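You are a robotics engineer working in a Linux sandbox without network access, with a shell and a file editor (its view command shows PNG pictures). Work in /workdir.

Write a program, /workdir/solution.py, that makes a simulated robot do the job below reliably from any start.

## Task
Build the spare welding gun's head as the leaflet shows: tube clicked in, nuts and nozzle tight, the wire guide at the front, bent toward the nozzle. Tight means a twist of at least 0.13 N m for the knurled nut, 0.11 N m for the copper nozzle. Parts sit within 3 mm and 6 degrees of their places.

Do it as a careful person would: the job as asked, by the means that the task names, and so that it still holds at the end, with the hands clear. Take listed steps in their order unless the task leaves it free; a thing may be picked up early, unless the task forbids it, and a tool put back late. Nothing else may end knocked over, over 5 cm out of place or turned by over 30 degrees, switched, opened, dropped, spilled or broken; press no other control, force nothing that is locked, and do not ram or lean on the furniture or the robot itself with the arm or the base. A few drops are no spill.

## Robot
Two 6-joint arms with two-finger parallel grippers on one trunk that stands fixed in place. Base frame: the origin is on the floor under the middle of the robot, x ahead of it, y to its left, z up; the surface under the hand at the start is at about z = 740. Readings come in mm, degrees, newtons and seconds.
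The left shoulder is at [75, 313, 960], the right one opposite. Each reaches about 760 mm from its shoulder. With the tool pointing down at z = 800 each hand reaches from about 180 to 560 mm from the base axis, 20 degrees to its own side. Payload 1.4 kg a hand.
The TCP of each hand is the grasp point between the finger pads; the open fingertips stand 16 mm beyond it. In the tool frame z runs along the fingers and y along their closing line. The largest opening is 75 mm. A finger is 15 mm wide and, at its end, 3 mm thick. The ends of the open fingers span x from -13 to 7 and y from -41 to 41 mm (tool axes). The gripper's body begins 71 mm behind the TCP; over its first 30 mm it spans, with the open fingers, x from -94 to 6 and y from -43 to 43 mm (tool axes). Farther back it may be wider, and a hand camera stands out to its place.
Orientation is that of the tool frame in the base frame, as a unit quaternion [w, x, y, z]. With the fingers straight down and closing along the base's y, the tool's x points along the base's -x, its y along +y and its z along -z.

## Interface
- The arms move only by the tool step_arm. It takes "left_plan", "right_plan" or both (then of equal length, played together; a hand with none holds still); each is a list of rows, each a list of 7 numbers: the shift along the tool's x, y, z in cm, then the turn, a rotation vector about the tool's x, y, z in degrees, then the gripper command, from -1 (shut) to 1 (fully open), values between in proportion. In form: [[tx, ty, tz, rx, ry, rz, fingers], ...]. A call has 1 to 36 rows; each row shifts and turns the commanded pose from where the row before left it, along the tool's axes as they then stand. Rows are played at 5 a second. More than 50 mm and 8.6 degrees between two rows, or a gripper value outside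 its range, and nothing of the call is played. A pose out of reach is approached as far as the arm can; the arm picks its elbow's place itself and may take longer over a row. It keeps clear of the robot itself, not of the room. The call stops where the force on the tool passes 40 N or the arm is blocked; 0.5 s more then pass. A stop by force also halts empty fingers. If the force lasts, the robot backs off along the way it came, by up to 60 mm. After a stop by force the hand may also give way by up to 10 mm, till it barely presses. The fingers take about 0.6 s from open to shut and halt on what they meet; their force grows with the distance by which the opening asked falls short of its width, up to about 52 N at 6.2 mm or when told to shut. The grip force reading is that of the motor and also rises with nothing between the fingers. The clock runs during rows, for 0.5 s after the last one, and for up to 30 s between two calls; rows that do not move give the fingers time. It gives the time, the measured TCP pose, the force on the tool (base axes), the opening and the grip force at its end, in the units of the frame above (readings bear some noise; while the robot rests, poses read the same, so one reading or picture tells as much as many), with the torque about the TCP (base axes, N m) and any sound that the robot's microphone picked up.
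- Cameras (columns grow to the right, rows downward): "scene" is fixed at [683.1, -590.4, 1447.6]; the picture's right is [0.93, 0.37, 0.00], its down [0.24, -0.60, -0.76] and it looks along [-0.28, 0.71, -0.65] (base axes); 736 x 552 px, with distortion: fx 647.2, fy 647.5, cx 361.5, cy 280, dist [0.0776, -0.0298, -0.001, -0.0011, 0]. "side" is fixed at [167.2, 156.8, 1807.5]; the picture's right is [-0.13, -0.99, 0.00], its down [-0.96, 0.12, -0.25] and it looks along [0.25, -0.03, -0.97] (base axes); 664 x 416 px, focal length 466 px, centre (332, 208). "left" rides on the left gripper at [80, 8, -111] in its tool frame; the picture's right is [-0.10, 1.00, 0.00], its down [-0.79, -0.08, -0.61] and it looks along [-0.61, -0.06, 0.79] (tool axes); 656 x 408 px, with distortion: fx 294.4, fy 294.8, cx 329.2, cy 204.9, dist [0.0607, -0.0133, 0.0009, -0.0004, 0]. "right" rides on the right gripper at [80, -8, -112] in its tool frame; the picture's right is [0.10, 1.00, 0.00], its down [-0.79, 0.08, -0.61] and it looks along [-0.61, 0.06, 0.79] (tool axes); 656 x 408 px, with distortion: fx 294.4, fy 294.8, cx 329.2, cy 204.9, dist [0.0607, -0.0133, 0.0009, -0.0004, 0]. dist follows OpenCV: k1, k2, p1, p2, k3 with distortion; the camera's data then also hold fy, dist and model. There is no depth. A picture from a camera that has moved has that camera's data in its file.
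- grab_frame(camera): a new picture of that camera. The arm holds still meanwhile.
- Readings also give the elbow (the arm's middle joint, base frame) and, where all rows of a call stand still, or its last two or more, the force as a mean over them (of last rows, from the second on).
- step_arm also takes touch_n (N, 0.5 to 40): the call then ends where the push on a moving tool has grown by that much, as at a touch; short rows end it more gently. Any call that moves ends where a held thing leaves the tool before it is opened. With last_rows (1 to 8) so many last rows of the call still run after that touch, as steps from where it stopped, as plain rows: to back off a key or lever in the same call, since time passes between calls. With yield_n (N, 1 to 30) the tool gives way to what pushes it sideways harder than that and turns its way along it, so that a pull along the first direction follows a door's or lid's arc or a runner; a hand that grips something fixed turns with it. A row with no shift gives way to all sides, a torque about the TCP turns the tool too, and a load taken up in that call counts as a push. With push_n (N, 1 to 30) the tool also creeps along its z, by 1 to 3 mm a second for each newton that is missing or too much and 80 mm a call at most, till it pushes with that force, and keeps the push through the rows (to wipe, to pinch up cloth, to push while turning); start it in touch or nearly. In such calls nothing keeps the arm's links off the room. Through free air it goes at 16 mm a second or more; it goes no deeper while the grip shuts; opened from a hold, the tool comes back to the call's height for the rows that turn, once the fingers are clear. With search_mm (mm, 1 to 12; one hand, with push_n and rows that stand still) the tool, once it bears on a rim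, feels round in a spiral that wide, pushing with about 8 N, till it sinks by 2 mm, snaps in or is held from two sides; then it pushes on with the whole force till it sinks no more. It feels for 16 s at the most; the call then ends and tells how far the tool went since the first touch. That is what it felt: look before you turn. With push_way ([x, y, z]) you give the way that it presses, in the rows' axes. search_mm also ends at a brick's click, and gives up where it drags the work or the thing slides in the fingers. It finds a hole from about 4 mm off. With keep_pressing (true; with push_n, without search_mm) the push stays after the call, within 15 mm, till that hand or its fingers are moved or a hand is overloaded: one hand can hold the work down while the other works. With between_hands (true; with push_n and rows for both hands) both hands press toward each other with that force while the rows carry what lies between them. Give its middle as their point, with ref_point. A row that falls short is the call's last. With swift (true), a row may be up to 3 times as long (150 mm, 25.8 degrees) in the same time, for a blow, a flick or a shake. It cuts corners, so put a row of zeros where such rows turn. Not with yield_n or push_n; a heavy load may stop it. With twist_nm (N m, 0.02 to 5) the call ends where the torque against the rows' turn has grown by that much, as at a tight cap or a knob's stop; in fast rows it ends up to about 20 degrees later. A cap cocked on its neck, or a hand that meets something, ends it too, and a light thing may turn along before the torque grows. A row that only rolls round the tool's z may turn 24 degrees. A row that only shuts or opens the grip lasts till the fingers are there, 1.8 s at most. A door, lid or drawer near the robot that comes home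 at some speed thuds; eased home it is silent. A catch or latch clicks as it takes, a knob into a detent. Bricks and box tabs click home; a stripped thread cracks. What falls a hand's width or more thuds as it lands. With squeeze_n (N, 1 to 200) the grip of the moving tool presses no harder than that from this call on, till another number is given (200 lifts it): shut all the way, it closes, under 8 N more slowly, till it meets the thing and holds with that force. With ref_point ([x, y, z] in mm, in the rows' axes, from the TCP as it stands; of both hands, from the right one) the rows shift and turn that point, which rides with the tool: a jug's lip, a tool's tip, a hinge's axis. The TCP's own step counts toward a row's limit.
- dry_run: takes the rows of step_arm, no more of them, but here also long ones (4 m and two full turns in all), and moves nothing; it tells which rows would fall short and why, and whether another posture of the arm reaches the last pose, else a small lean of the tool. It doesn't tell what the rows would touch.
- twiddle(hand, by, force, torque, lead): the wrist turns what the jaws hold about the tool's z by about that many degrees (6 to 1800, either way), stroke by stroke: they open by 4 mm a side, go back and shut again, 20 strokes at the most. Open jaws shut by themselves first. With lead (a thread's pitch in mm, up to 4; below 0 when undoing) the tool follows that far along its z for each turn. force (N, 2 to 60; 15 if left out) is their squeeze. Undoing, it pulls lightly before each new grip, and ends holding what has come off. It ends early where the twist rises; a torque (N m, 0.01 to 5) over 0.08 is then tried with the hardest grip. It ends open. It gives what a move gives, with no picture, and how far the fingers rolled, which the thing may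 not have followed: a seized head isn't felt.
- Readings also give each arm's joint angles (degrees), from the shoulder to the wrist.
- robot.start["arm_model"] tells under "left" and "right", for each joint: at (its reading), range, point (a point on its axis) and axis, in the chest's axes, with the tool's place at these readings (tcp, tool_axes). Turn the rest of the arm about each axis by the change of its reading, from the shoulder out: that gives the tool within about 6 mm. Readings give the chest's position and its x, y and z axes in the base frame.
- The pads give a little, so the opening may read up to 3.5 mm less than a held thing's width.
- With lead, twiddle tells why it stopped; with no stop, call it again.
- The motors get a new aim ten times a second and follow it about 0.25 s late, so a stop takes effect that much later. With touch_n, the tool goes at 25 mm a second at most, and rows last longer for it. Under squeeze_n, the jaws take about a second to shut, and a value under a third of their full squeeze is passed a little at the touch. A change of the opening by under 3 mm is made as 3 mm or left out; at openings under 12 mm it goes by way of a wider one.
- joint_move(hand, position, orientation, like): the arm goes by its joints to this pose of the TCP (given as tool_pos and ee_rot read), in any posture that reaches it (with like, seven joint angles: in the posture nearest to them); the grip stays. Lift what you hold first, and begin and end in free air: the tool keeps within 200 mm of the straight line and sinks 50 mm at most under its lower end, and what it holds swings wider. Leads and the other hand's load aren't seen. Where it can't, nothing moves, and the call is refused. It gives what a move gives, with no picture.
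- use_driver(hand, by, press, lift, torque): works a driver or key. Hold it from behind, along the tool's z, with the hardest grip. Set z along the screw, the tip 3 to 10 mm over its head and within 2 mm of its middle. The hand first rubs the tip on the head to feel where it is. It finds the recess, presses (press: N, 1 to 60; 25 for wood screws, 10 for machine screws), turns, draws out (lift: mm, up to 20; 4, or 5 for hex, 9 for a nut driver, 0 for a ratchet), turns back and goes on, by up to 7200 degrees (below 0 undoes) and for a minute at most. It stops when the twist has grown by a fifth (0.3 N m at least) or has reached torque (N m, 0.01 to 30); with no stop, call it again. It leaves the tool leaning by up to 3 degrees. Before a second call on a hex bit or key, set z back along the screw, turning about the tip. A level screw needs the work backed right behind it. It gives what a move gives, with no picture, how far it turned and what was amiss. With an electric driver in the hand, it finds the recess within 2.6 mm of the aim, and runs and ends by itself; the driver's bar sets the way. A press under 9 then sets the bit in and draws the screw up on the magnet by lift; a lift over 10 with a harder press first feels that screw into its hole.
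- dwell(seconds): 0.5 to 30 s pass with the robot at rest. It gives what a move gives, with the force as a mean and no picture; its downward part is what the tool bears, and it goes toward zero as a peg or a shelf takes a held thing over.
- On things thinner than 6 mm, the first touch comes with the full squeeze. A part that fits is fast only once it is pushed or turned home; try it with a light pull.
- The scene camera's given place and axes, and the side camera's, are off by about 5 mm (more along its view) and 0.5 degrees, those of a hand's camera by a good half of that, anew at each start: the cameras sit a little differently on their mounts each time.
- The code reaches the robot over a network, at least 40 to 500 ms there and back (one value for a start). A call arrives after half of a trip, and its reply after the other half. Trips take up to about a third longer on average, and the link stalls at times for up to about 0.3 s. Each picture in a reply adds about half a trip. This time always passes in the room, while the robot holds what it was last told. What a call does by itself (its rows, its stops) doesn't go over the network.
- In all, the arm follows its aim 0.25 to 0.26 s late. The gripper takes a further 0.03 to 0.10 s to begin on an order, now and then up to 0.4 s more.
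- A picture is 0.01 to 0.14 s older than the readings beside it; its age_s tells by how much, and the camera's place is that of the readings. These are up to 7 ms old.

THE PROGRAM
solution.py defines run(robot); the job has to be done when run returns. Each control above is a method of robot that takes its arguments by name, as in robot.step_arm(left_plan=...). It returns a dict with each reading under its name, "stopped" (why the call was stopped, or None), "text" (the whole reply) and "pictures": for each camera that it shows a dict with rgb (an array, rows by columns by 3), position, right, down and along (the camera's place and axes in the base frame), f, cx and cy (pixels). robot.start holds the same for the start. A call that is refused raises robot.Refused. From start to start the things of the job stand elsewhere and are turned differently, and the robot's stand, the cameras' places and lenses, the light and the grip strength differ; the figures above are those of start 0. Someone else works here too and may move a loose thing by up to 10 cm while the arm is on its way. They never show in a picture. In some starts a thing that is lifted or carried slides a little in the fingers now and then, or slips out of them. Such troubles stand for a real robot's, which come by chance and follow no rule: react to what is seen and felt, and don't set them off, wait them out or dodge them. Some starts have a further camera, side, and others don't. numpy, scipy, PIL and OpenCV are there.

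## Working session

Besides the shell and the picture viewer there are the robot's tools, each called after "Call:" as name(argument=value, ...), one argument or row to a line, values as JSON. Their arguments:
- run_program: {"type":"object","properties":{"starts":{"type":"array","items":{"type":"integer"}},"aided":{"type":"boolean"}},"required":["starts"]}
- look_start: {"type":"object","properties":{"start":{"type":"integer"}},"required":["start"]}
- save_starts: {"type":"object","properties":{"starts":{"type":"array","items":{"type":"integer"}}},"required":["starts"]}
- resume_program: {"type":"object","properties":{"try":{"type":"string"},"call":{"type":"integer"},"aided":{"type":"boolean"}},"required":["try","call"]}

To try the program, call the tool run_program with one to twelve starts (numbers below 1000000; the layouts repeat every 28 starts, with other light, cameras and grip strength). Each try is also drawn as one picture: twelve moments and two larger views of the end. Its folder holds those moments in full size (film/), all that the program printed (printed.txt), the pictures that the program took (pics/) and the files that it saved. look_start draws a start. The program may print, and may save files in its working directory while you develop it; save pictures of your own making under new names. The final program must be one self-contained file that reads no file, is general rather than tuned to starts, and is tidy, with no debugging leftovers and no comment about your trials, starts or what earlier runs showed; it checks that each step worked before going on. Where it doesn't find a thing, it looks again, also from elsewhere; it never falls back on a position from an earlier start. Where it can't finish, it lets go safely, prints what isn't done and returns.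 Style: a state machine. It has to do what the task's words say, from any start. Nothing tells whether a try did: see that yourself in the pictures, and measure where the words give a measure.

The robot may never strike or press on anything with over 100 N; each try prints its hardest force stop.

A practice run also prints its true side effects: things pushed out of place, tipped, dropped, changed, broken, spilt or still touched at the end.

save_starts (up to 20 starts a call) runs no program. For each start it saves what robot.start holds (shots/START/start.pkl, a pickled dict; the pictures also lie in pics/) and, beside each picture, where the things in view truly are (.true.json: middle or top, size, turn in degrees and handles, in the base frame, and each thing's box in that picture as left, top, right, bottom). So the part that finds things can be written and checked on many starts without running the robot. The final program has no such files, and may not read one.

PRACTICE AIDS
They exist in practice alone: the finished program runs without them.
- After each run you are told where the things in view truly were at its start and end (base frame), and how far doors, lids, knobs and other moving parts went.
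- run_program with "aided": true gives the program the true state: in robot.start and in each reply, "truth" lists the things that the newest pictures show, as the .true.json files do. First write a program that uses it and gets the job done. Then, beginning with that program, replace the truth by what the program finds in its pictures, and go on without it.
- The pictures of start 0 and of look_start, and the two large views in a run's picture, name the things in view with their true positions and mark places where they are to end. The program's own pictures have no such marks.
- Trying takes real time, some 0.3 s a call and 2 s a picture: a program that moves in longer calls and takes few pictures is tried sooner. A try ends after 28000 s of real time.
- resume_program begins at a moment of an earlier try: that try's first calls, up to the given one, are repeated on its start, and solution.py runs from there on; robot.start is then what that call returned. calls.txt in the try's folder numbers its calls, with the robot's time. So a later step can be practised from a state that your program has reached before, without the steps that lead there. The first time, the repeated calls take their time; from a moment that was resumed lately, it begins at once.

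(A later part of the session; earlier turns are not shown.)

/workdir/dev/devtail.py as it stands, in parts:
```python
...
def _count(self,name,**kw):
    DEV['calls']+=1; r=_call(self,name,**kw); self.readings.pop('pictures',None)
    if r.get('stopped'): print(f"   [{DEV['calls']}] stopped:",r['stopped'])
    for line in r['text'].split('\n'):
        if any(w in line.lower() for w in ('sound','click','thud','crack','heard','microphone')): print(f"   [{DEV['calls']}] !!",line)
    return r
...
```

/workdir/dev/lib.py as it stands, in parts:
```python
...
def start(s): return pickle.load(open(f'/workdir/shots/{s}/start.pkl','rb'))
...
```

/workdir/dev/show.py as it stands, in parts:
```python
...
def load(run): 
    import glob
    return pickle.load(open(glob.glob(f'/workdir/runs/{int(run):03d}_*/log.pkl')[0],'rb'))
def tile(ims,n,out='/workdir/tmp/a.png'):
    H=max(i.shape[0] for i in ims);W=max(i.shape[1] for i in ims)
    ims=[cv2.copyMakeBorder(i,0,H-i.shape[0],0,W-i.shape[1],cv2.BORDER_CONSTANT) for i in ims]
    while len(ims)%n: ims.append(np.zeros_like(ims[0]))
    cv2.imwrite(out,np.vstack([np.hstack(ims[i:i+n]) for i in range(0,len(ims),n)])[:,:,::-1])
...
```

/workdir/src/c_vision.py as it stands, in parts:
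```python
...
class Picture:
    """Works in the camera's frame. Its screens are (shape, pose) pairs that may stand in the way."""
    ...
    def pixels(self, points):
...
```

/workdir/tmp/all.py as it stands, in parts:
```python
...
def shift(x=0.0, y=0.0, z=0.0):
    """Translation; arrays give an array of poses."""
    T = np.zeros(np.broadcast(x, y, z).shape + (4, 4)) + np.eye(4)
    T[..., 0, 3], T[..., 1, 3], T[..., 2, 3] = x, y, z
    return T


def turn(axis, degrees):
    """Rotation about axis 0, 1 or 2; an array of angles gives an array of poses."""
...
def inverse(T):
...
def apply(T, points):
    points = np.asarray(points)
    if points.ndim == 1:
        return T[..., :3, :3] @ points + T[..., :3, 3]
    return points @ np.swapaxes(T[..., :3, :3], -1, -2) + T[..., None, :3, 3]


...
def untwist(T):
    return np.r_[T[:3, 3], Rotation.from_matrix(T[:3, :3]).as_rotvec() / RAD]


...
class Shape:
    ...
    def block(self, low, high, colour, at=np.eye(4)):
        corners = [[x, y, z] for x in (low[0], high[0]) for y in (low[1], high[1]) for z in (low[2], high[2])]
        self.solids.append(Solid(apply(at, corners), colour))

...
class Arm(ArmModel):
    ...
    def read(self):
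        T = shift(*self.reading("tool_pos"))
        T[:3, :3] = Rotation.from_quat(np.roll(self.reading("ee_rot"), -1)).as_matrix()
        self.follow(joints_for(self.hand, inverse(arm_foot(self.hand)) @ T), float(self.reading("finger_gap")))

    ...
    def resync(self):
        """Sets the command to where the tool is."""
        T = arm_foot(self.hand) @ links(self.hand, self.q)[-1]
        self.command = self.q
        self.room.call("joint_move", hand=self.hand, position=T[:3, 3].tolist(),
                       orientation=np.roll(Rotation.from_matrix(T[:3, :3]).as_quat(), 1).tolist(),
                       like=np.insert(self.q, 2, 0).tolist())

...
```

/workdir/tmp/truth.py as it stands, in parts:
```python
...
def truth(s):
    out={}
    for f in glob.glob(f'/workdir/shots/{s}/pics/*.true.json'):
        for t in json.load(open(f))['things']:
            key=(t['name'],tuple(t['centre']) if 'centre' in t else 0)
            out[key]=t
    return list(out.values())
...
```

View /workdir/start0/pics/000_scene.png

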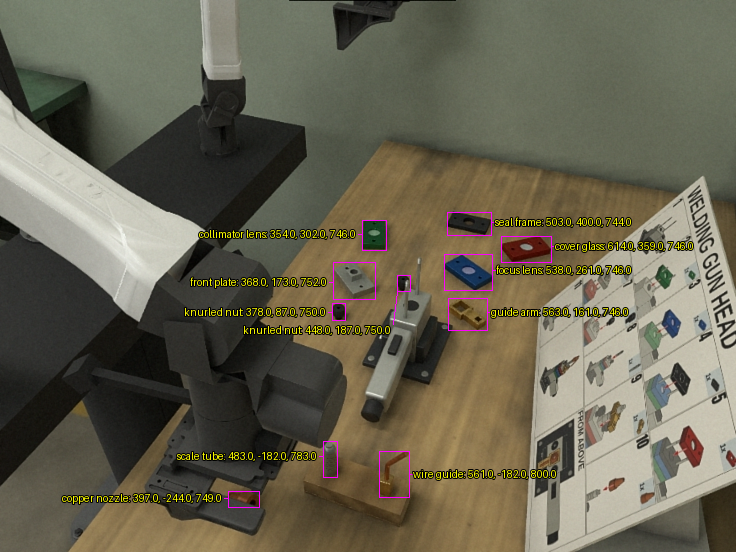

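```bash
cd /workdir; cat tmp/truth.py | head -40; python - <<'E'
import json
for c in ('scene','side'):
    d=json.load(open(f'shots/0/pics/000_{c}.true.json'))
    print(json.dumps(d)[:3500]); break
E
cat runs/012_start0/printed.txt | tail -70; ls runs/010_start0/pics
```

```text
import json,glob
def truth(s):
    out={}
    for f in glob.glob(f'/workdir/shots/{s}/pics/*.true.json'):
        for t in json.load(open(f))['things']:
            key=(t['name'],tuple(t['centre']) if 'centre' in t else 0)
            out[key]=t
    return list(out.values())
if __name__=='__main__':
    names={}
    for s in range(28):
        for t in truth(s):
            names.setdefault(t['name'],[]).append((s,t))
    for n,l in names.items():
        print(n, l[0][1].get('size'))
        print('  ', '; '.join(f"{s}:{t['centre'][0]:.0f},{t['centre'][1]:.0f},{t['centre'][2]:.0f} y{t.get('yaw',0):.0f}"+(f" t{t['tilt']}" if t.get('tilt') else '') for s,t in l))
        print('  sizes',set(tuple(t.get('size',[])) for s,t in l))
{"time_s": 0.0, "things": [{"name": "collimator lens", "centre": [354.0, 302.0, 746.0], "size": [72.0, 40.0, 12.0], "yaw": 110.0, "tilt": 0, "foot_top_z": [740.0, 752.0], "box": [362, 220, 386, 250]}, {"name": "focus lens", "centre": [538.0, 261.0, 746.0], "size": [72.0, 40.0, 12.0], "yaw": 149.0, "tilt": 0, "foot_top_z": [740.0, 752.0], "box": [444, 254, 492, 290]}, {"name": "seal frame", "centre": [503.0, 400.0, 744.0], "size": [72.0, 40.0, 9.0], "yaw": 180.0, "tilt": 0, "foot_top_z": [740.0, 749.0], "box": [447, 212, 491, 235]}, {"name": "cover glass", "centre": [614.0, 359.0, 746.0], "size": [72.0, 40.0, 12.0], "yaw": 39.0, "tilt": 0, "foot_top_z": [740.0, 752.0], "box": [501, 236, 551, 262]}, {"name": "front plate", "centre": [368.0, 173.0, 752.0], "size": [72.0,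 40.0, 24.0], "yaw": -41.0, "tilt": 0, "foot_top_z": [740.0, 764.0], "box": [333, 262, 375, 299]}, {"name": "guide arm", "centre": [563.0, 161.0, 746.0], "size": [28.0, 59.0, 12.0], "yaw": 60.0, "tilt": 0, "foot_top_z": [740.0, 752.0], "box": [448, 298, 487, 330]}, {"name": "wire guide", "centre": [561.0, -182.0, 800.0], "size": [13.0, 30.0, 104.0], "yaw": -90.0, "tilt": 0, "foot_top_z": [748.0, 852.0], "box": [379, 451, 409, 497]}, {"name": "knurled nut", "centre": [448.0, 187.0, 750.0], "size": [20.0, 20.0, 21.0], "yaw": -75.0, "tilt": 0, "foot_top_z": [740.0, 761.0], "box": [397, 275, 410, 291]}, {"name": "knurled nut", "centre": [378.0, 87.0, 750.0], "size": [20.0, 20.0, 21.0], "yaw": 177.0, "tilt": 0, "foot_top_z": [740.0, 761.0], "box": [332, 303, 345, 320]}, {"name": "scale tube", "centre": [483.0, -182.0, 783.0], "size": [15.0, 15.0, 71.0], "yaw": -90.0, "tilt": 0, "foot_top_z": [748.0, 819.0], "box": [323, 441, 337, 477]}, {"name": "copper nozzle", "centre": [397.0, -244.0, 749.0], "size": [22.0, 22.0, 36.0], "yaw": 171.0, "tilt": 108, "foot_top_z": [733.0, 765.0], "box": [228, 491, 259, 507]}, {"name": "blue work t-shirt", "centre": [496.0, -558.0, 777.0], "corners": [[582.0, -603.0, 798.0], [614.0, -460.0, 741.0], [420.0, -424.0, 742.0], [391.0, -672.0, 751.0]], "top_z": 848.0, "own_corners": [[398.0, -598.0, 742.0], [491.0, -525.0, 743.0], [405.0, -445.0, 741.0], [448.0, -615.0, 741.0]], "lies_open": 0.14, "neck": [603.0, -456.0, 742.0]}]}
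  view 1 left: gun q0.82 c0.67 n156 d[ 2.4 -0.2 -0.1]; collimato q0.84 c0.88 n121 d[ 0.7 -0.4 -0.2]
== checkpoint held call 36 t=62.7 real=27
trial 0 0
  view 2 left: gun q0.83 c0.67 n155 d[0.2 0.7 0.1]; collimato q0.85 c0.87 n121 d[ 0. -0.  0.]
[44] set     off [-0.8  0.   4.5  0.   0.1  0.1] lead [2.3 2.4 5.2] F [-0.6  0.5 -0.5]
[45] land    off [ 1.5  2.6  0.7  0.7 -0.3  0.1] lead [ 0.9  0.2 -3.4] F [ 3.1 -1.3  4. ]
[46] wiggle  off [ 2.2  2.1  0.5  1.1 -0.5  0.1] lead [ 0.3  0.8 -3.2] F [-3.3  0.1 -0.5]
[47] wiggle  off [ 2.1  3.1  0.7  1.3 -0.7  0.1] lead [ 0.5 -0.1 -3.4] F [-2.3  0.9  0.3]
trial 0 0
  view 3 left: gun q0.84 c0.67 n153 d[ 0.2 -0.4  0. ]; collimato q0.85 c0.88 n121 d[ 0. -0. -0.]
[55] set     off [ 0.   0.6  3.9  0.4 -0.1  0.1] lead [0.4 1.8 6.6] F [ 2.9  0.8 -0.3]
[56] land    off [-0.6  1.1 -0.1  0.6 -0.3  0.1] lead [ 1.1  1.  -1.3] F [-1.5 -0.5  0.2]
[57] wiggle  off [-1.1  0.  -3.   0.4 -0.2 -0. ] lead [1.6 2.  1.6] F [-1.6  0.8 -0.1]
[58] down    off [-0.3  0.6 -8.8  0.1 -0.1 -0. ] lead [ 1.9  1.5 -0.7] F [ 2.1 -0.1  0.5]
[59] down    off [  0.1   0.4 -15.6   0.1  -0.1  -0. ] lead [ 1.7  1.2 -2. ] F [0.9 0.4 0.6]
[60] down    off [ -1.7  -0.  -25.7  -0.1   0.1   0.2] lead [ 3.4  1.3 -0. ] F [ 0.3  0.3 -0.3]
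[61] down    off [  0.5  -0.1 -32.4  -0.1   0.1   0.1] lead [ 2.8  1.4 -1.4] F [ 0.9  0.8 -0.4]
[62] down    off [  1.1  -0.3 -41.6  -0.1   0.1   0.1] lead [ 1.7  1.6 -0.4] F [-1.7  1.2 -0.3]
[63] down    off [  0.    0.1 -48.6  -0.1   0.2   0.2] lead [ 1.8  1.4 -1.5] F [0.5 0.3 0.4]
[64] down    off [ -0.    0.4 -57.8   0.4  -0.2  -0. ] lead [ 1.9  1.1 -0.3] F [ 0.6  1.1 -0.4]
[65] down    off [  0.   -0.3 -65.2  -0.    0.   -0.1] lead [ 1.8  1.4 -1.1] F [-2.9  0.8 -0.4]
  view 4 left: gun q0.80 c0.37 n132 d[ 0.  -0.2  0.5]; collimato q0.83 c0.93 n90 d[-0. -0.  0.]
[66] seen    off [  0.5  -0.  -66.2  -0.1   0.   -0.1] lead [ 1.8  1.4 -1.1] F [-2.9  0.8 -0.4]
[72] up      off [-1.9 -0.1  0.9 -0.1  0.   0.2] lead [3.4 0.4 7.8] F [ 7.2 -2.3 -1.2]
trial 1.2 0
  view 5 left: gun q0.84 c0.69 n153 d[ 0.7  0.2 -0.2]; collimato q0.85 c0.88 n121 d[-0.  0.  0.]
[79] set     off [ 1.6 -0.   5.4 -0.   0.1 -0.1] lead [2.6 1.7 1.2] F [-1.8  0.9 -1.2]
[80] land    off [ 2.1  1.8 -0.2  0.5 -0.2  0. ] lead [ 1.8  0.1 -6.5] F [ 1.  -0.3  4.7]
[81] wiggle  off [ 2.4  1.5 -0.2  0.8 -0.5  0. ] lead [ 1.6  0.5 -6.5] F [-0.7  1.2  1.9]
[82] wiggle  off [ 2.7  2.2 -0.1  1.2 -0.5  0. ] lead [ 1.3 -0.1 -6.6] F [-3.4  0.4  1.3]
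trial 0 -1.2
  view 6 left: gun q0.83 c0.64 n155 d[-0.4  1.  -0.3]; collimato q0.85 c0.88 n121 d[ 0. -0.  0.]
[89] set     off [ 0.2 -1.6  4.7 -0.  -0.1 -0.1] lead [1.7 2.6 6.5] F [-1.3  0.9 -1.8]
[90] land    off [ 1.   0.1  0.5  0.7 -0.4 -0.2] lead [ 1.   1.7 -2. ] F [ 3.3 -0.9  3.2]
[91] wiggle  off [ 1.5  0.8  0.6  1.3 -0.6 -0.1] lead [ 0.4  1.2 -2. ] F [-2.7  0.9  0.1]
[92] wiggle  off [ 1.7  0.4  0.6  1.4 -0.7 -0.2] lead [ 0.3  1.6 -2. ] F [-3.2  1.1 -0.2]
trial -2 1
  view 7 left: gun q0.84 c0.74 n154 d[-0.9  0.  -0.5]; collimato q0.85 c0.88 n121 d[ 0. -0. -0.]
[96] set     off [-1.7  1.1  3.7  0.1  0.3 -0. ] lead [0.4 2.3 4.4] F [ 7.6 -3.3 -0.4]
[97] land    off [-1.6  0.8 -6.2  0.1 -0.2 -0.1] lead [0.  2.7 2.5] F [ 0.9 -1.1 -1.6]
000_left.json
000_left.png
000_right.json
000_right.png
000_scene.json
000_scene.png
000_side.json
000_side.png
003_right.json
003_right.png
006_right.json
006_right.png
008_right.json
008_right.png
011_right.json
011_right.png
013_right.json
013_right.png
016_right.json
016_right.png
020_left.json
020_left.png
022_left.json
022_left.png
025_left.json
025_left.png
027_left.json
027_left.png
030_left.json
030_left.png
032_left.json
032_left.png
```

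```bash
cd /workdir; ls tmp runs/00[4-9]*/pics | head -120; cat dev/show.py | head -40
```

```text
runs/004_start0/pics:
000_left.json
000_left.png
000_right.json
000_right.png
000_scene.json
000_scene.png
000_side.json
000_side.png
006_right.json
006_right.png
008_right.json
008_right.png
010_right.json
010_right.png
012_right.json
012_right.png
016_left.json
016_left.png
018_left.json
018_left.png
021_left.json
021_left.png
023_left.json
023_left.png

runs/005_start0/pics:
000_left.json
000_left.png
000_right.json
000_right.png
000_scene.json
000_scene.png
000_side.json
000_side.png
006_right.json
006_right.png
008_right.json
008_right.png
010_right.json
010_right.png
012_right.json
012_right.png
016_right.json
016_right.png
019_right.json
019_right.png
024_right.json
024_right.png
029_right.json
029_right.png
034_right.json
034_right.png
039_right.json
039_right.png
041_right.json
041_right.png
047_left.json
047_left.png
049_left.json
049_left.png
051_left.json
051_left.png
053_left.json
053_left.png
057_left.json
057_left.png
059_left.json
059_left.png
062_left.json
062_left.png
066_left.json
066_left.png
071_left.json
071_left.png
076_left.json
076_left.png
081_left.json
081_left.png
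085_left.json
085_left.png
090_left.json
090_left.png
095_left.json
095_left.png
099_left.json
099_left.png

runs/006_start14/pics:
000_left.json
000_left.png
000_right.json
000_right.png
000_scene.json
000_scene.png
000_side.json
000_side.png
006_right.json
006_right.png
008_right.json
008_right.png
010_right.json
010_right.png
013_right.json
013_right.png
017_right.json
017_right.png
021_right.json
021_right.png
024_right.json
024_right.png
026_right.json
026_right.png
029_right.json
029_right.png
031_right.json
031_right.png
033_right.json
033_right.png
035_right.json
import pickle,sys,cv2,numpy as np
def load(run): 
    import glob
    return pickle.load(open(glob.glob(f'/workdir/runs/{int(run):03d}_*/log.pkl')[0],'rb'))
def tile(ims,n,out='/workdir/tmp/a.png'):
    H=max(i.shape[0] for i in ims);W=max(i.shape[1] for i in ims)
    ims=[cv2.copyMakeBorder(i,0,H-i.shape[0],0,W-i.shape[1],cv2.BORDER_CONSTANT) for i in ims]
    while len(ims)%n: ims.append(np.zeros_like(ims[0]))
    cv2.imwrite(out,np.vstack([np.hstack(ims[i:i+n]) for i in range(0,len(ims),n)])[:,:,::-1])
def crop(im,x,y,w,h,f,flip=False):
    c=cv2.getRectSubPix(np.ascontiguousarray(im),(w,h),(float(x)-.5*(w%2==0),float(y)-.5*(h%2==0)))
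    c=cv2.resize(c,None,fx=f,fy=f,interpolation=cv2.INTER_CUBIC)
    return np.ascontiguousarray(c[::-1,::-1]) if flip else c
def rect(pic,Tc,o,ex,ey,ru,rv,sc,step=10):
    "rectify onto plane o+u*ex+v*ey (v up)"
    from vis0 import app,inv
    u=np.arange(ru[0],ru[1],1/sc); v=np.arange(rv[1],rv[0],-1/sc)
    X=np.array(o,float)+u[None,:,None]*np.array(ex)+v[:,None,None]*np.array(ey)
    uv=pic.px(app(inv(Tc),X)).astype(np.float32); im=cv2.remap(pic.rgb,uv[...,0],uv[...,1],cv2.INTER_CUBIC)
    im=np.clip(255*(im/200.)**0.75,0,255).astype(np.uint8)
    for a in range(int(np.ceil(ru[0]/step))*step,int(ru[1]),step):
        x=int(round((a-ru[0])*sc))
        if a%(2*step)==0: cv2.putText(im,str(a),(x-8,10),0,.35,(255,255,0),1)
        for b in range(int(np.ceil(rv[0]/step))*step,int(rv[1]),step):
            y=int(round((rv[1]-b)*sc)); cv2.circle(im,(x,y),1,(255,0,255),-1)
            if b%(2*step)==0: cv2.putText(im,str(b),(0,y+3),0,.35,(255,255,0),1)
    return im
def plot(x,y,c=None,title='',W=300,H=220,line=False):
    im=np.full((H,W,3),255,np.uint8); x=np.asarray(x,float); y=np.asarray(y,float)
    x0,x1,y0,y1=x.min(),x.max()+1e-6,y.min(),y.max()+1e-6
    P=np.c_[30+(x-x0)/(x1-x0)*(W-40),H-18-(y-y0)/(y1-y0)*(H-40)].astype(int)
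    if line: cv2.polylines(im,[P.astype(np.int32)],False,(160,160,160),1)
    for i,p in enumerate(P): cv2.circle(im,tuple(int(v) for v in p),2 if line else 3,(0,0,0) if c is None else {1:(220,0,0),-1:(0,0,255),0:(0,160,0)}[int(c[i])],-1)
    for t,p in ((title,(60,12)),(f'{y1:.2f}',(0,22)),(f'{y0:.2f}',(0,H-18)),(f'{x0:.1f}',(25,H-3)),(f'{x1:.1f}',(W-40,H-3))): cv2.putText(im,t,p,0,.38,(0,0,0),1)
    cv2.rectangle(im,(0,0),(W-1,H-1),(0,0,0)); return im
```

```bash
cd /workdir; cat > dev/l1.py <<'E'
import cv2,numpy as np,sys
sys.path.insert(0,'/workdir/dev')
from show import tile
ims=[]
for s in range(28):
    im=cv2.imread(f'/workdir/shots/{s}/pics/000_scene.png')[:,:,::-1]
    im=cv2.resize(im,None,fx=.36,fy=.36,interpolation=cv2.INTER_AREA).copy(); cv2.putText(im,str(s),(2,14),0,.5,(0,255,255),1); ims.append(im)
tile(ims,6)
E
python dev/l1.py
```

```text
(no output)
```

View /workdir/tmp/a.png

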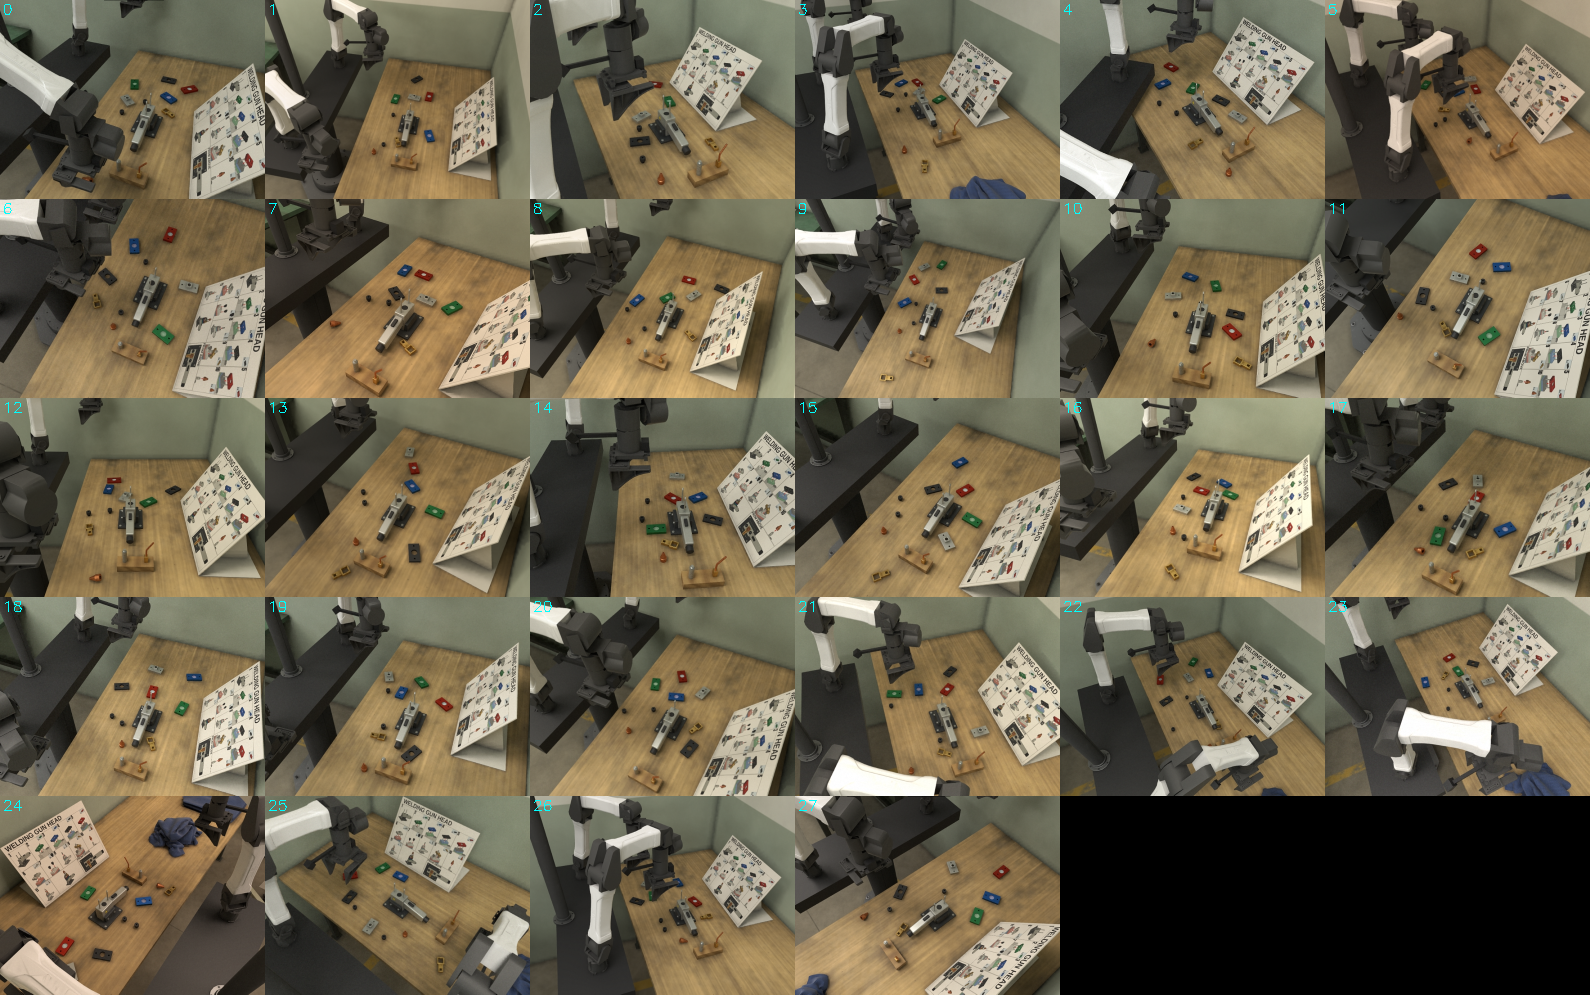

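```bash
cd /workdir; cat >> dev/lib.py <<'E'
def load_ck(path):
    class U(pickle.Unpickler):
        def find_class(self,m,n): return globals()[n] if m=='soldev' else super().find_class(m,n)
    return U(open(path,'rb')).load()[0]
def gun_in_base(s):
    T=truth(s); tube=[t for t in T if t['name']=='scale tube']; wire=[t for t in T if t['name']=='wire guide']
    t=tube[0]; G=shift(t['centre'][0],t['centre'][1],740)@turn(2,t['yaw'])
    return G@shift(-251,35 if True else 0,0)
E
cat > dev/l2.py <<'E'
exec(open('/workdir/dev/lib.py').read())
for s in (0,14):
    job=load_ck(f'/workdir/runs/010_start{s}/ck_survey.pkl')
    print(s,untwist(job.leaflet.pose),untwist(job.block.pose),untwist(inverse(job.room.base.pose)),untwist(gun_in_base(s)))
for s in range(28):
    print(s,[(t['name'][:4],t['centre'],t['yaw']) for t in truth(s) if t['name'] in('scale tube','wire guide')])
E
python dev/l2.py
```

```text
0 [ 74.05 199.75   0.     0.     0.     8.  ] [249.89  20.15  -0.     0.17  -0.11   0.39] [482.    64.12 741.01  -0.02   0.04 -90.27] [518.  69. 740.   0.   0. -90.]
14 [  4.98 196.44   0.     0.     0.    -1.  ] [247.    21.72   0.12   0.86  -0.65  -0.26] [487.96 -78.1  740.65  -0.02   0.03 -89.4 ] [518. -81. 740.   0.   0. -90.]
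0 [('wire', [561.0, -182.0, 800.0], -90.0), ('scal', [483.0, -182.0, 783.0], -90.0)]
1 [('wire', [611.0, -232.0, 800.0], -90.0), ('scal', [533.0, -232.0, 783.0], -90.0)]
2 [('wire', [561.0, -182.0, 800.0], -90.0), ('scal', [483.0, -182.0, 783.0], -90.0)]
3 [('wire', [561.0, -232.0, 800.0], -90.0), ('scal', [483.0, -232.0, 783.0], -90.0)]
4 [('wire', [632.0, 162.0, 800.0], -45.0), ('scal', [576.0, 107.0, 783.0], -45.0)]
5 [('wire', [561.0, -332.0, 800.0], -90.0), ('scal', [483.0, -332.0, 783.0], -90.0)]
6 [('wire', [561.0, -232.0, 800.0], -90.0), ('scal', [483.0, -232.0, 783.0], -90.0)]
7 [('wire', [561.0, -232.0, 800.0], -90.0), ('scal', [483.0, -232.0, 783.0], -90.0)]
8 [('wire', [561.0, -182.0, 800.0], -90.0), ('scal', [483.0, -182.0, 783.0], -90.0)]
9 [('wire', [561.0, -332.0, 800.0], -90.0), ('scal', [483.0, -332.0, 783.0], -90.0)]
10 [('wire', [561.0, -232.0, 800.0], -90.0), ('scal', [483.0, -232.0, 783.0], -90.0)]
11 [('wire', [611.0, -182.0, 800.0], -90.0), ('scal', [533.0, -182.0, 783.0], -90.0)]
12 [('wire', [561.0, -232.0, 800.0], -90.0), ('scal', [483.0, -232.0, 783.0], -90.0)]
13 [('wire', [561.0, -232.0, 800.0], -90.0), ('scal', [483.0, -232.0, 783.0], -90.0)]
14 [('wire', [561.0, -332.0, 800.0], -90.0), ('scal', [483.0, -332.0, 783.0], -90.0)]
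15 [('wire', [561.0, -132.0, 800.0], -90.0), ('scal', [483.0, -132.0, 783.0], -90.0)]
16 [('wire', [561.0, -232.0, 800.0], -90.0), ('scal', [483.0, -232.0, 783.0], -90.0)]
17 [('wire', [561.0, -232.0, 800.0], -90.0), ('scal', [483.0, -232.0, 783.0], -90.0)]
18 [('wire', [561.0, -232.0, 800.0], -90.0), ('scal', [483.0, -232.0, 783.0], -90.0)]
19 [('wire', [561.0, -232.0, 800.0], -90.0), ('scal', [483.0, -232.0, 783.0], -90.0)]
20 [('wire', [561.0, -332.0, 800.0], -90.0), ('scal', [483.0, -332.0, 783.0], -90.0)]
21 [('wire', [561.0, -182.0, 800.0], -90.0), ('scal', [483.0, -182.0, 783.0], -90.0)]
22 [('wire', [561.0, -132.0, 800.0], -90.0), ('scal', [483.0, -132.0, 783.0], -90.0)]
23 [('wire', [561.0, -232.0, 800.0], -90.0), ('scal', [483.0, -232.0, 783.0], -90.0)]
24 [('wire', [561.0, -332.0, 800.0], -90.0), ('scal', [483.0, -332.0, 783.0], -90.0)]
25 [('wire', [561.0, -132.0, 800.0], -90.0), ('scal', [483.0, -132.0, 783.0], -90.0)]
26 [('wire', [561.0, -282.0, 800.0], -90.0), ('scal', [483.0, -282.0, 783.0], -90.0)]
27 [('wire', [561.0, -232.0, 800.0], -90.0), ('scal', [483.0, -232.0, 783.0], -90.0)]
```

```bash
cd /workdir; sed -i 's/return G@shift(-251,35 if True else 0,0)/return G@shift(-250,15,0)/' dev/lib.py; cat > dev/l3.py <<'E'
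exec(open('/workdir/dev/lib.py').read())
ims=[]
for s in range(28):
    st=start(s); d=st['pictures']['scene']; p=Picture(d)
    C=shift(*d['position']); C[:3,:3]=np.c_[d['right'],d['down'],d['along']]
    g=cv2.cvtColor(d['rgb'],cv2.COLOR_RGB2HSV); best=None
    white=cv2.GaussianBlur(np.float32((g[...,1]<60)&(g[...,2]>140)),(0,0),2)
    G=gun_in_base(s); u,v=np.meshgrid(np.linspace(-210,210,22),np.linspace(0,297,16)); P=np.c_[u.ravel(),0*u.ravel(),v.ravel()]
    u2,v2=np.meshgrid(np.linspace(-230,230,24),np.linspace(-20,317,18)); m=(abs(u2)>215)|(v2<-5)|(v2>305); P2=np.c_[u2[m],0*u2[m],v2[m]]
    def sc(T,P):
        x=p.pixels(apply(inverse(C)@T,P)).astype(np.float32); return cv2.remap(white,x[None],None,cv2.INTER_LINEAR).mean()
    from scipy.optimize import minimize
    f=lambda a: (lambda T: -sc(T,P)+.6*sc(T,P2))(G@shift(a[0],a[1])@turn(2,a[2])@turn(0,-27))
    a=min((minimize(f,[x,200,0],method='Powell') for x in (-60,0,60)),key=lambda r:r.fun).x
    T=G@shift(a[0],a[1])@turn(2,a[2])@turn(0,-27)
    u,v=np.meshgrid(np.linspace(-220,220,300),np.linspace(300,0,205))
    x=p.pixels(apply(inverse(C)@T,np.c_[u.ravel(),0*u.ravel(),v.ravel()])).astype(np.float32).reshape(205,300,2)
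    im=cv2.remap(d['rgb'],x,None,cv2.INTER_CUBIC); cv2.putText(im,str(s),(2,14),0,.5,(255,0,255),1); ims.append(im); print(s,a.round(),end='; ')
tile(ims,5)
E
python dev/l3.py
```

```text
0 [ 78. 204.   2.]; 1 [ 13. 239.  -1.]; 2 [-128.  185.   -4.]; 3 [ 36. 172.  -3.]; 4 [-21. 212.  -3.]; 5 [ 53. 288.  -4.]; 6 [ 93. 204.   1.]; 7 [-27. 217.  -0.]; 8 [  3. 195.   1.]; 9 [-68. 201.  -1.]; 10 [  8. 237.  -2.]; 11 [ 34. 187.   5.]; 12 [ 68. 225.  -1.]; 13 [-75. 236.  -4.]; 14 [-19. 206.  -1.]; 15 [ 44. 205.  -1.]; 16 [ 30. 195.   1.]; 17 [-70. 206.  -3.]; 18 [  4. 228.   5.]; 19 [-123.  202.   -2.]; 20 [  0. 225.  -3.]; 21 [ 75. 252.   0.]; 22 [121. 205.   8.]; 23 [-28. 229.  -1.]; 24 [ 53. 293.  -1.]; 25 [-56. 226.  -1.]; 26 [-58. 231.  -3.]; 27 [ 12. 206.   1.]; 
```

View /workdir/tmp/a.png

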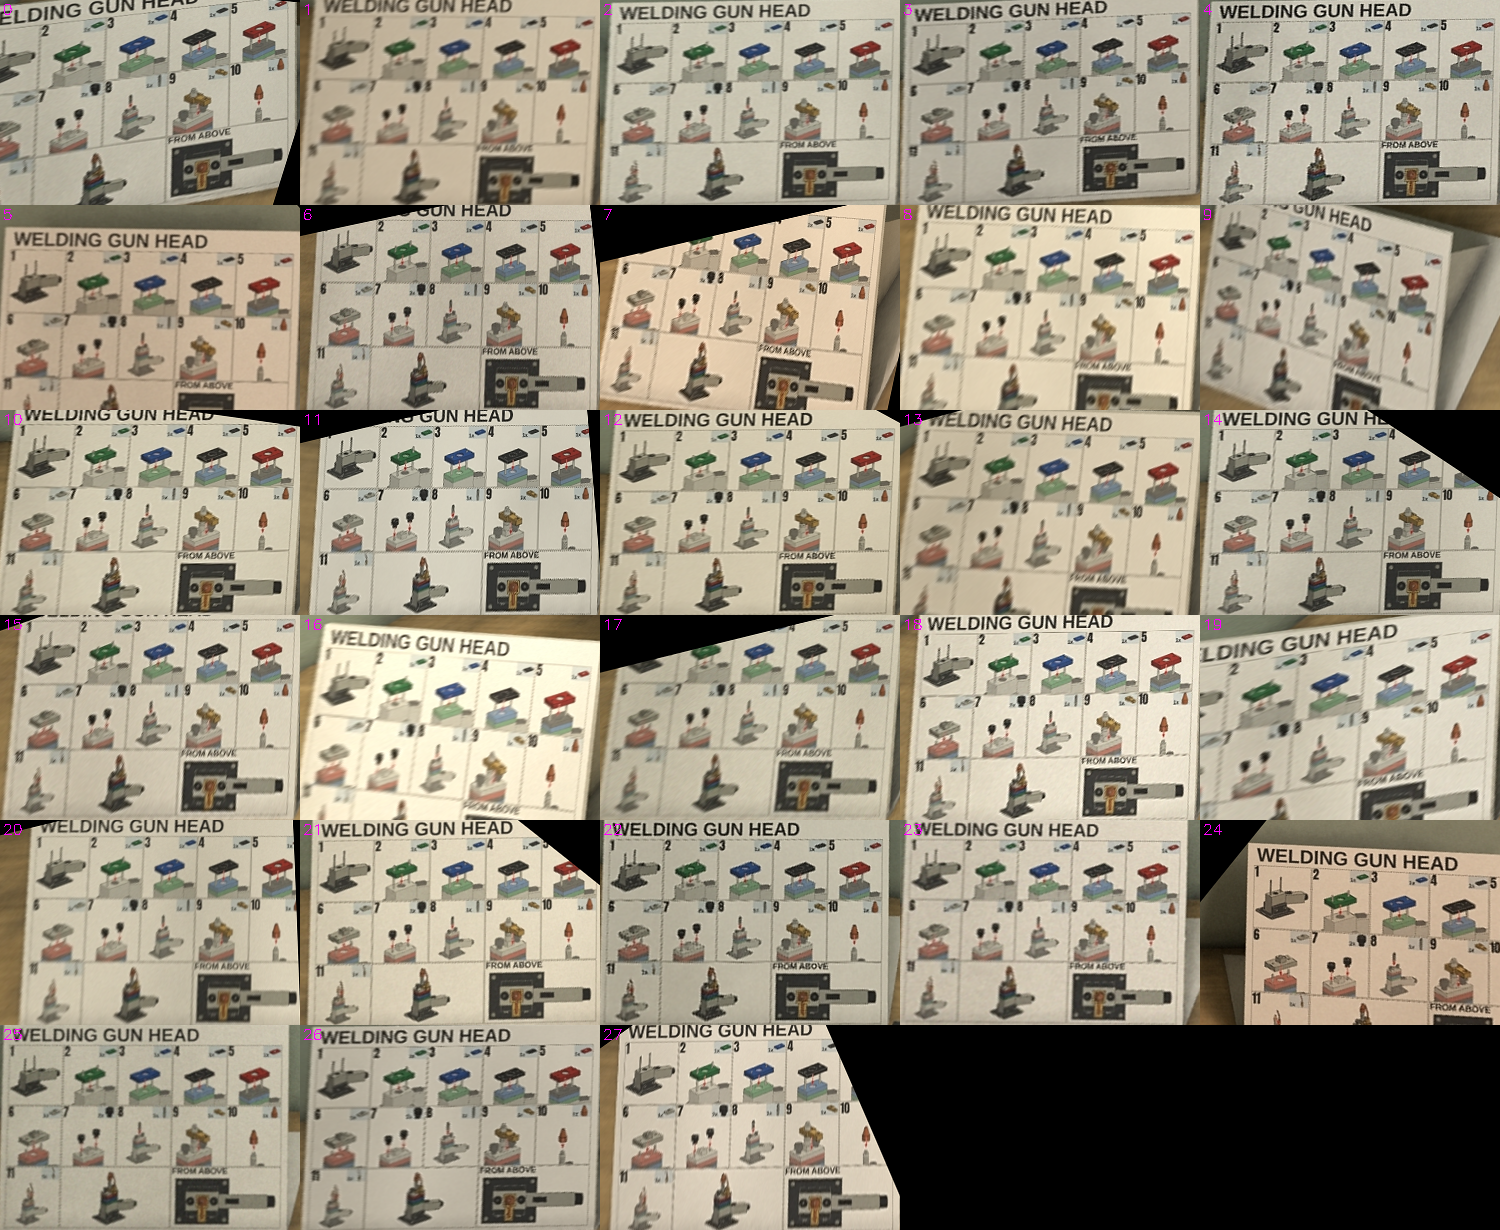

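```bash
cd /workdir; ls runs/00[78]*; cat dev/e3.py dev/f2.py | head -80; python - <<'E'
import pickle,numpy as np
np.set_printoptions(precision=2,suppress=True,linewidth=200)
for l in pickle.load(open('runs/012_start0/log.pkl','rb')): print(f"{l['tag']:7s}",l['q'],l['cmd']-l['q'],l['F'],l['M'])
E
```

```text
runs/007_start14:
calls.txt
film
film.png
log.pkl
pics
printed.txt
solution.py

runs/008_start14:
calls.txt
film
film.png
log.pkl
pics
printed.txt
solution.py
def run(robot):
    b=Bot(robot)
    np.set_printoptions(precision=2,suppress=True,linewidth=200)
    b.jmove('right',np.array([300,-330,1000.]),R0)
    # right camera looks at left gripper
    C=np.array([380,60,960.])
    R=toolR(75,55,0); pr=view_pose('right',C+[0,0,40],340,R,(0,-.38)); print(pr,margin('right',pr,R))
    b.jmove('left',C,toolR(-37,0,0)); b.jmove('right',pr,R)
    for roll,g in ((0,1),(45,1),(-50,1),(-100,1),(100,-1),(20,-1)):
        b.move('left',C,toolR(-37,0,roll),g=g); b.upd(robot.dwell(seconds=.5)); b.shot('right','grip')
    b.move('left',C,toolR(-37,0,0),g=1)
    b.jmove('right',np.array([300,-330,1000.]),R0)
    # small steps
    h='left'; P=np.array([480,20,930.]); R=toolR(-33,35,0); b.jmove(h,P,R)
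    p,Rm=b.pose(h); print('jmove err',p-P,np.degrees(R2rv(Rm@R.T)))
    b.upd(robot.dwell(seconds=1)); p,Rm=b.pose(h); print('dwell err',p-P)
    for ax in range(3):
        out=[]
        for sg in [1]*6+[-1]*12+[1]*6:
            d=np.zeros(3); d[ax]=sg*1.0
            b.upd(robot.step_arm(left_plan=[[*(R.T@d/10).tolist(),0,0,0,1]]))
            out.append(b.pose(h)[0]-P)
        print('axis',ax); print(np.array(out).T)
    b.save()
from lib import *
def mount(h):
    s=SIDE[h]; r=np.array([-.0970*s,.9953,0]);a=np.array([-.6085,-.0593*s,.7913]); r/=norm(r); a-=r*(a@r); a/=norm(a)
    T=shift(80,7.8*s,-111.4); T[:3,:3]=np.c_[r,np.cross(a,r),a]; return T
P=[]
for s in range(28):
    d=start(s)
    for h in HANDS:
        p=Picture(d['pictures'][h]); p.colours=None; P.append((p,h,d[h+'_finger_gap']))
zo=np.array([14,8,2,-4,-10,-16,-24,-32,-40.]); to=np.interp(-zo,[-16,0,14,50],[2.9,5.5,9.3,22])
zi=np.array([14,8,2,-4,-10,-17,-25.]); xi=np.interp(-zi,[-16,0,19,35],[-6,-25,-45,-70]); ti=0*zi
th=np.r_[to,ti,16.]
def jaws(th,gap):
    S=Shape()
    for s in (-1,1):
        for poly in (np.c_[0*zo+6.5,s*(gap/2+th[:9]),zo],np.c_[xi,s*(gap/2+th[9:16]),zi]):
            for a,b in zip(poly,poly[1:]): S._add(a+np.array([.17,.5,.83])[:,None]*(b-a),(b-a)/norm(b-a),EX,EX)
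        S._add(np.array([[6,s*(gap/2+t),th[16]] for t in (.9,1.3,1.7)]),EY,EX,EX)
    return S
C=np.diag([3,3,3,.3,.3,.3])**2
for it in range(5):
    H=np.eye(17)*.05; g=np.zeros(17); D=[];Q=[]; ms=[]
    for p,h,gap in P:
        G=inverse(mount(h)); m=Match(p,jaws(th,gap),G,C); D.append(untwist(mount(h)@m.pose)); Q.append(m.quality); ms.append(m)
    D=np.array(D); mean=np.median(D,0)
    for (p,h,gap),m in zip(P,ms):
        M=m.pose@inverse(twist(mean)); uv,n,J=p.edge_model(jaws(th,gap),M); off,cl=p.edge_offsets(uv,n,4)
        j=(cl*np.exp(-.5*(off/3)**2)).argmax(1); k=np.arange(len(j)); e=off[k,j]; w=cl[k,j]/(1+(e/1.)**2)
        K=np.array([((p.edge_model(jaws(th+.01*v,gap),M)[0]-uv)*n).sum(1)*100 for v in np.eye(17)]).T
        H+=K.T@(K*w[:,None]); g+=K.T@(w*e)
    th+=np.linalg.solve(H,g); print(mean,D.std(0),np.percentile(Q,[0,10,50]),th)
print(D[0::2].mean(0),D[1::2].mean(0),xi)
o=np.argsort(Q)[[0,1,2,30]]
tile([overlay(P[i][0],[(jaws(th,P[i][2]),ms[i].pose)],1.6) for i in o],2)
set     [ 22.4   40.94  64.98  57.55  61.52 -66.16] [ 0.04 -0.31 -0.48 -0.25 -0.26  0.16] [-0.6  0.5 -0.5] [ 0.02  0.   -0.03]
land    [ 22.52  40.93  66.01  55.7   61.47 -66.  ] [-0.03  0.    0.86 -1.05 -0.34 -0.03] [ 3.1 -1.3  4. ] [ 0.14  0.02 -0.02]
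wiggle  [ 22.6   40.42  67.    54.8   61.46 -65.89] [-0.11  0.52 -0.13 -0.15 -0.33 -0.14] [-3.3  0.1 -0.5] [ 0.05 -0.03 -0.01]
wiggle  [ 22.47  40.27  67.27  54.39  61.28 -66.  ] [ 0.02  0.67 -0.41  0.26 -0.15 -0.03] [-2.3  0.9  0.3] [ 0.06 -0.04  0.  ]
set     [ 22.47  40.61  65.74  56.7   61.5  -66.07] [-0.1  -0.47 -0.56  0.26 -0.17 -0.13] [ 2.9  0.8 -0.3] [ 0.03  0.05 -0.05]
land    [ 22.32  40.5   66.89  55.51  61.35 -66.24] [ 0.03  0.24 -0.08 -0.3  -0.14 -0.11] [-1.5 -0.5  0.2] [-0.01 -0.01  0.  ]
wiggle  [ 22.31  40.56  67.38  55.27  61.32 -66.41] [ 0.04  0.18 -0.57 -0.07 -0.12  0.07] [-1.6  0.8 -0.1] [ 0.05 -0.03  0.02]
down    [ 22.39  41.21  67.58  54.66  61.35 -66.31] [ 0.1   0.21 -0.12 -0.49 -0.09  0.14] [ 2.1 -0.1  0.5] [ 0.03  0.05 -0.02]
down    [ 22.44  41.38  68.86  53.19  61.36 -66.25] [ 0.1   0.3   0.02 -0.59 -0.07  0.17] [0.9 0.4 0.6] [ 0.    0.09 -0.03]
down    [ 22.3   41.69  70.6   51.39  61.45 -66.23] [ 0.27  0.3  -0.43 -0.29 -0.13  0.17] [ 0.3  0.3 -0.3] [ 0.   -0.03 -0.01]
down    [ 22.54  42.11  71.43  50.02  61.49 -66.04] [ 0.17  0.29 -0.08 -0.62 -0.21 -0.01] [ 0.9  0.8 -0.4] [ 0.05  0.03 -0.03]
down    [ 22.64  42.66  72.6   48.37  61.56 -65.96] [ 0.    0.08  0.09 -0.63 -0.35 -0.25] [-1.7  1.2 -0.3] [-0.04  0.06 -0.05]
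down    [ 22.51  43.04  73.57  47.08  61.55 -66.03] [-0.02 -0.03  0.55 -1.1  -0.47 -0.41] [0.5 0.3 0.4] [ 0.02  0.05 -0.02]
down    [ 22.43  43.06  75.81  44.29  61.36 -66.28] [ 0.03  0.27 -0.31 -0.11 -0.39 -0.32] [ 0.6  1.1 -0.4] [ 0.02  0.05 -0.01]
down    [ 22.51  43.87  76.04  43.7   61.46 -66.25] [-0.    0.31 -0.19 -0.35 -0.43 -0.3 ] [-2.9  0.8 -0.4] [0.02 0.01 0.01]
seen    [ 22.51  43.87  76.04  43.7   61.46 -66.25] [-0.    0.31 -0.19 -0.35 -0.43 -0.3 ] [-2.9  0.8 -0.4] [0.02 0.01 0.01]
up      [ 22.2   40.85  65.78  57.06  61.42 -66.23] [ 0.23 -0.67 -0.43  0.08 -0.31  0.16] [ 7.2 -2.3 -1.2] [ 0.07 -0.01  0.02]
set     [ 22.65  41.24  64.16  58.16  61.47 -66.19] [ 0.14 -0.08 -0.01 -0.67 -0.16  0.19] [-1.8  0.9 -1.2] [-0.03  0.   -0.04]
land    [ 22.61  41.03  65.9   55.97  61.48 -66.06] [ 0.11  0.15  1.29 -1.66 -0.24  0.14] [ 1.  -0.3  4.7] [ 0.17  0.04 -0.01]
wiggle  [ 22.58  40.47  66.95  55.04  61.29 -66.02] [ 0.13  0.71  0.24 -0.72 -0.05  0.11] [-0.7  1.2  1.9] [ 0.1  -0.05  0.03]
wiggle  [ 22.63  40.29  67.26  54.57  61.41 -66.  ] [ 0.09  0.89 -0.07 -0.26 -0.17  0.08] [-3.4  0.4  1.3] [ 0.07 -0.04  0.  ]
set     [ 22.43  40.56  65.58  57.29  61.33 -66.35] [ 0.04 -0.57 -0.32 -0.36 -0.04  0.16] [-1.3  0.9 -1.8] [-0.01  0.02 -0.01]
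land    [ 22.4   40.25  67.19  55.28  61.25 -66.43] [ 0.06  0.01  0.52 -1.08  0.13  0.36] [ 3.3 -0.9  3.2] [0.19 0.02 0.  ]
wiggle  [ 22.47  39.64  68.31  54.02  61.36 -66.28] [-0.01  0.62 -0.61  0.17  0.02  0.2 ] [-2.7  0.9  0.1] [ 0.05 -0.01  0.04]
wiggle  [ 22.48  39.43  68.7   53.73  61.3  -66.32] [-0.02  0.83 -0.99  0.46  0.08  0.24] [-3.2  1.1 -0.2] [-0.01 -0.03 -0.02]
set     [ 22.12  41.16  64.8   57.77  61.59 -66.61] [-0.16 -0.77  0.52 -0.94 -0.28 -0.04] [ 7.6 -3.3 -0.4] [0.05 0.06 0.05]
land    [ 22.    40.97  67.5   55.05  61.16 -66.7 ] [-0.17 -0.49  0.43 -0.93 -0.15 -0.  ] [ 0.9 -1.1 -1.6] [ 0.03 -0.02  0.03]
```

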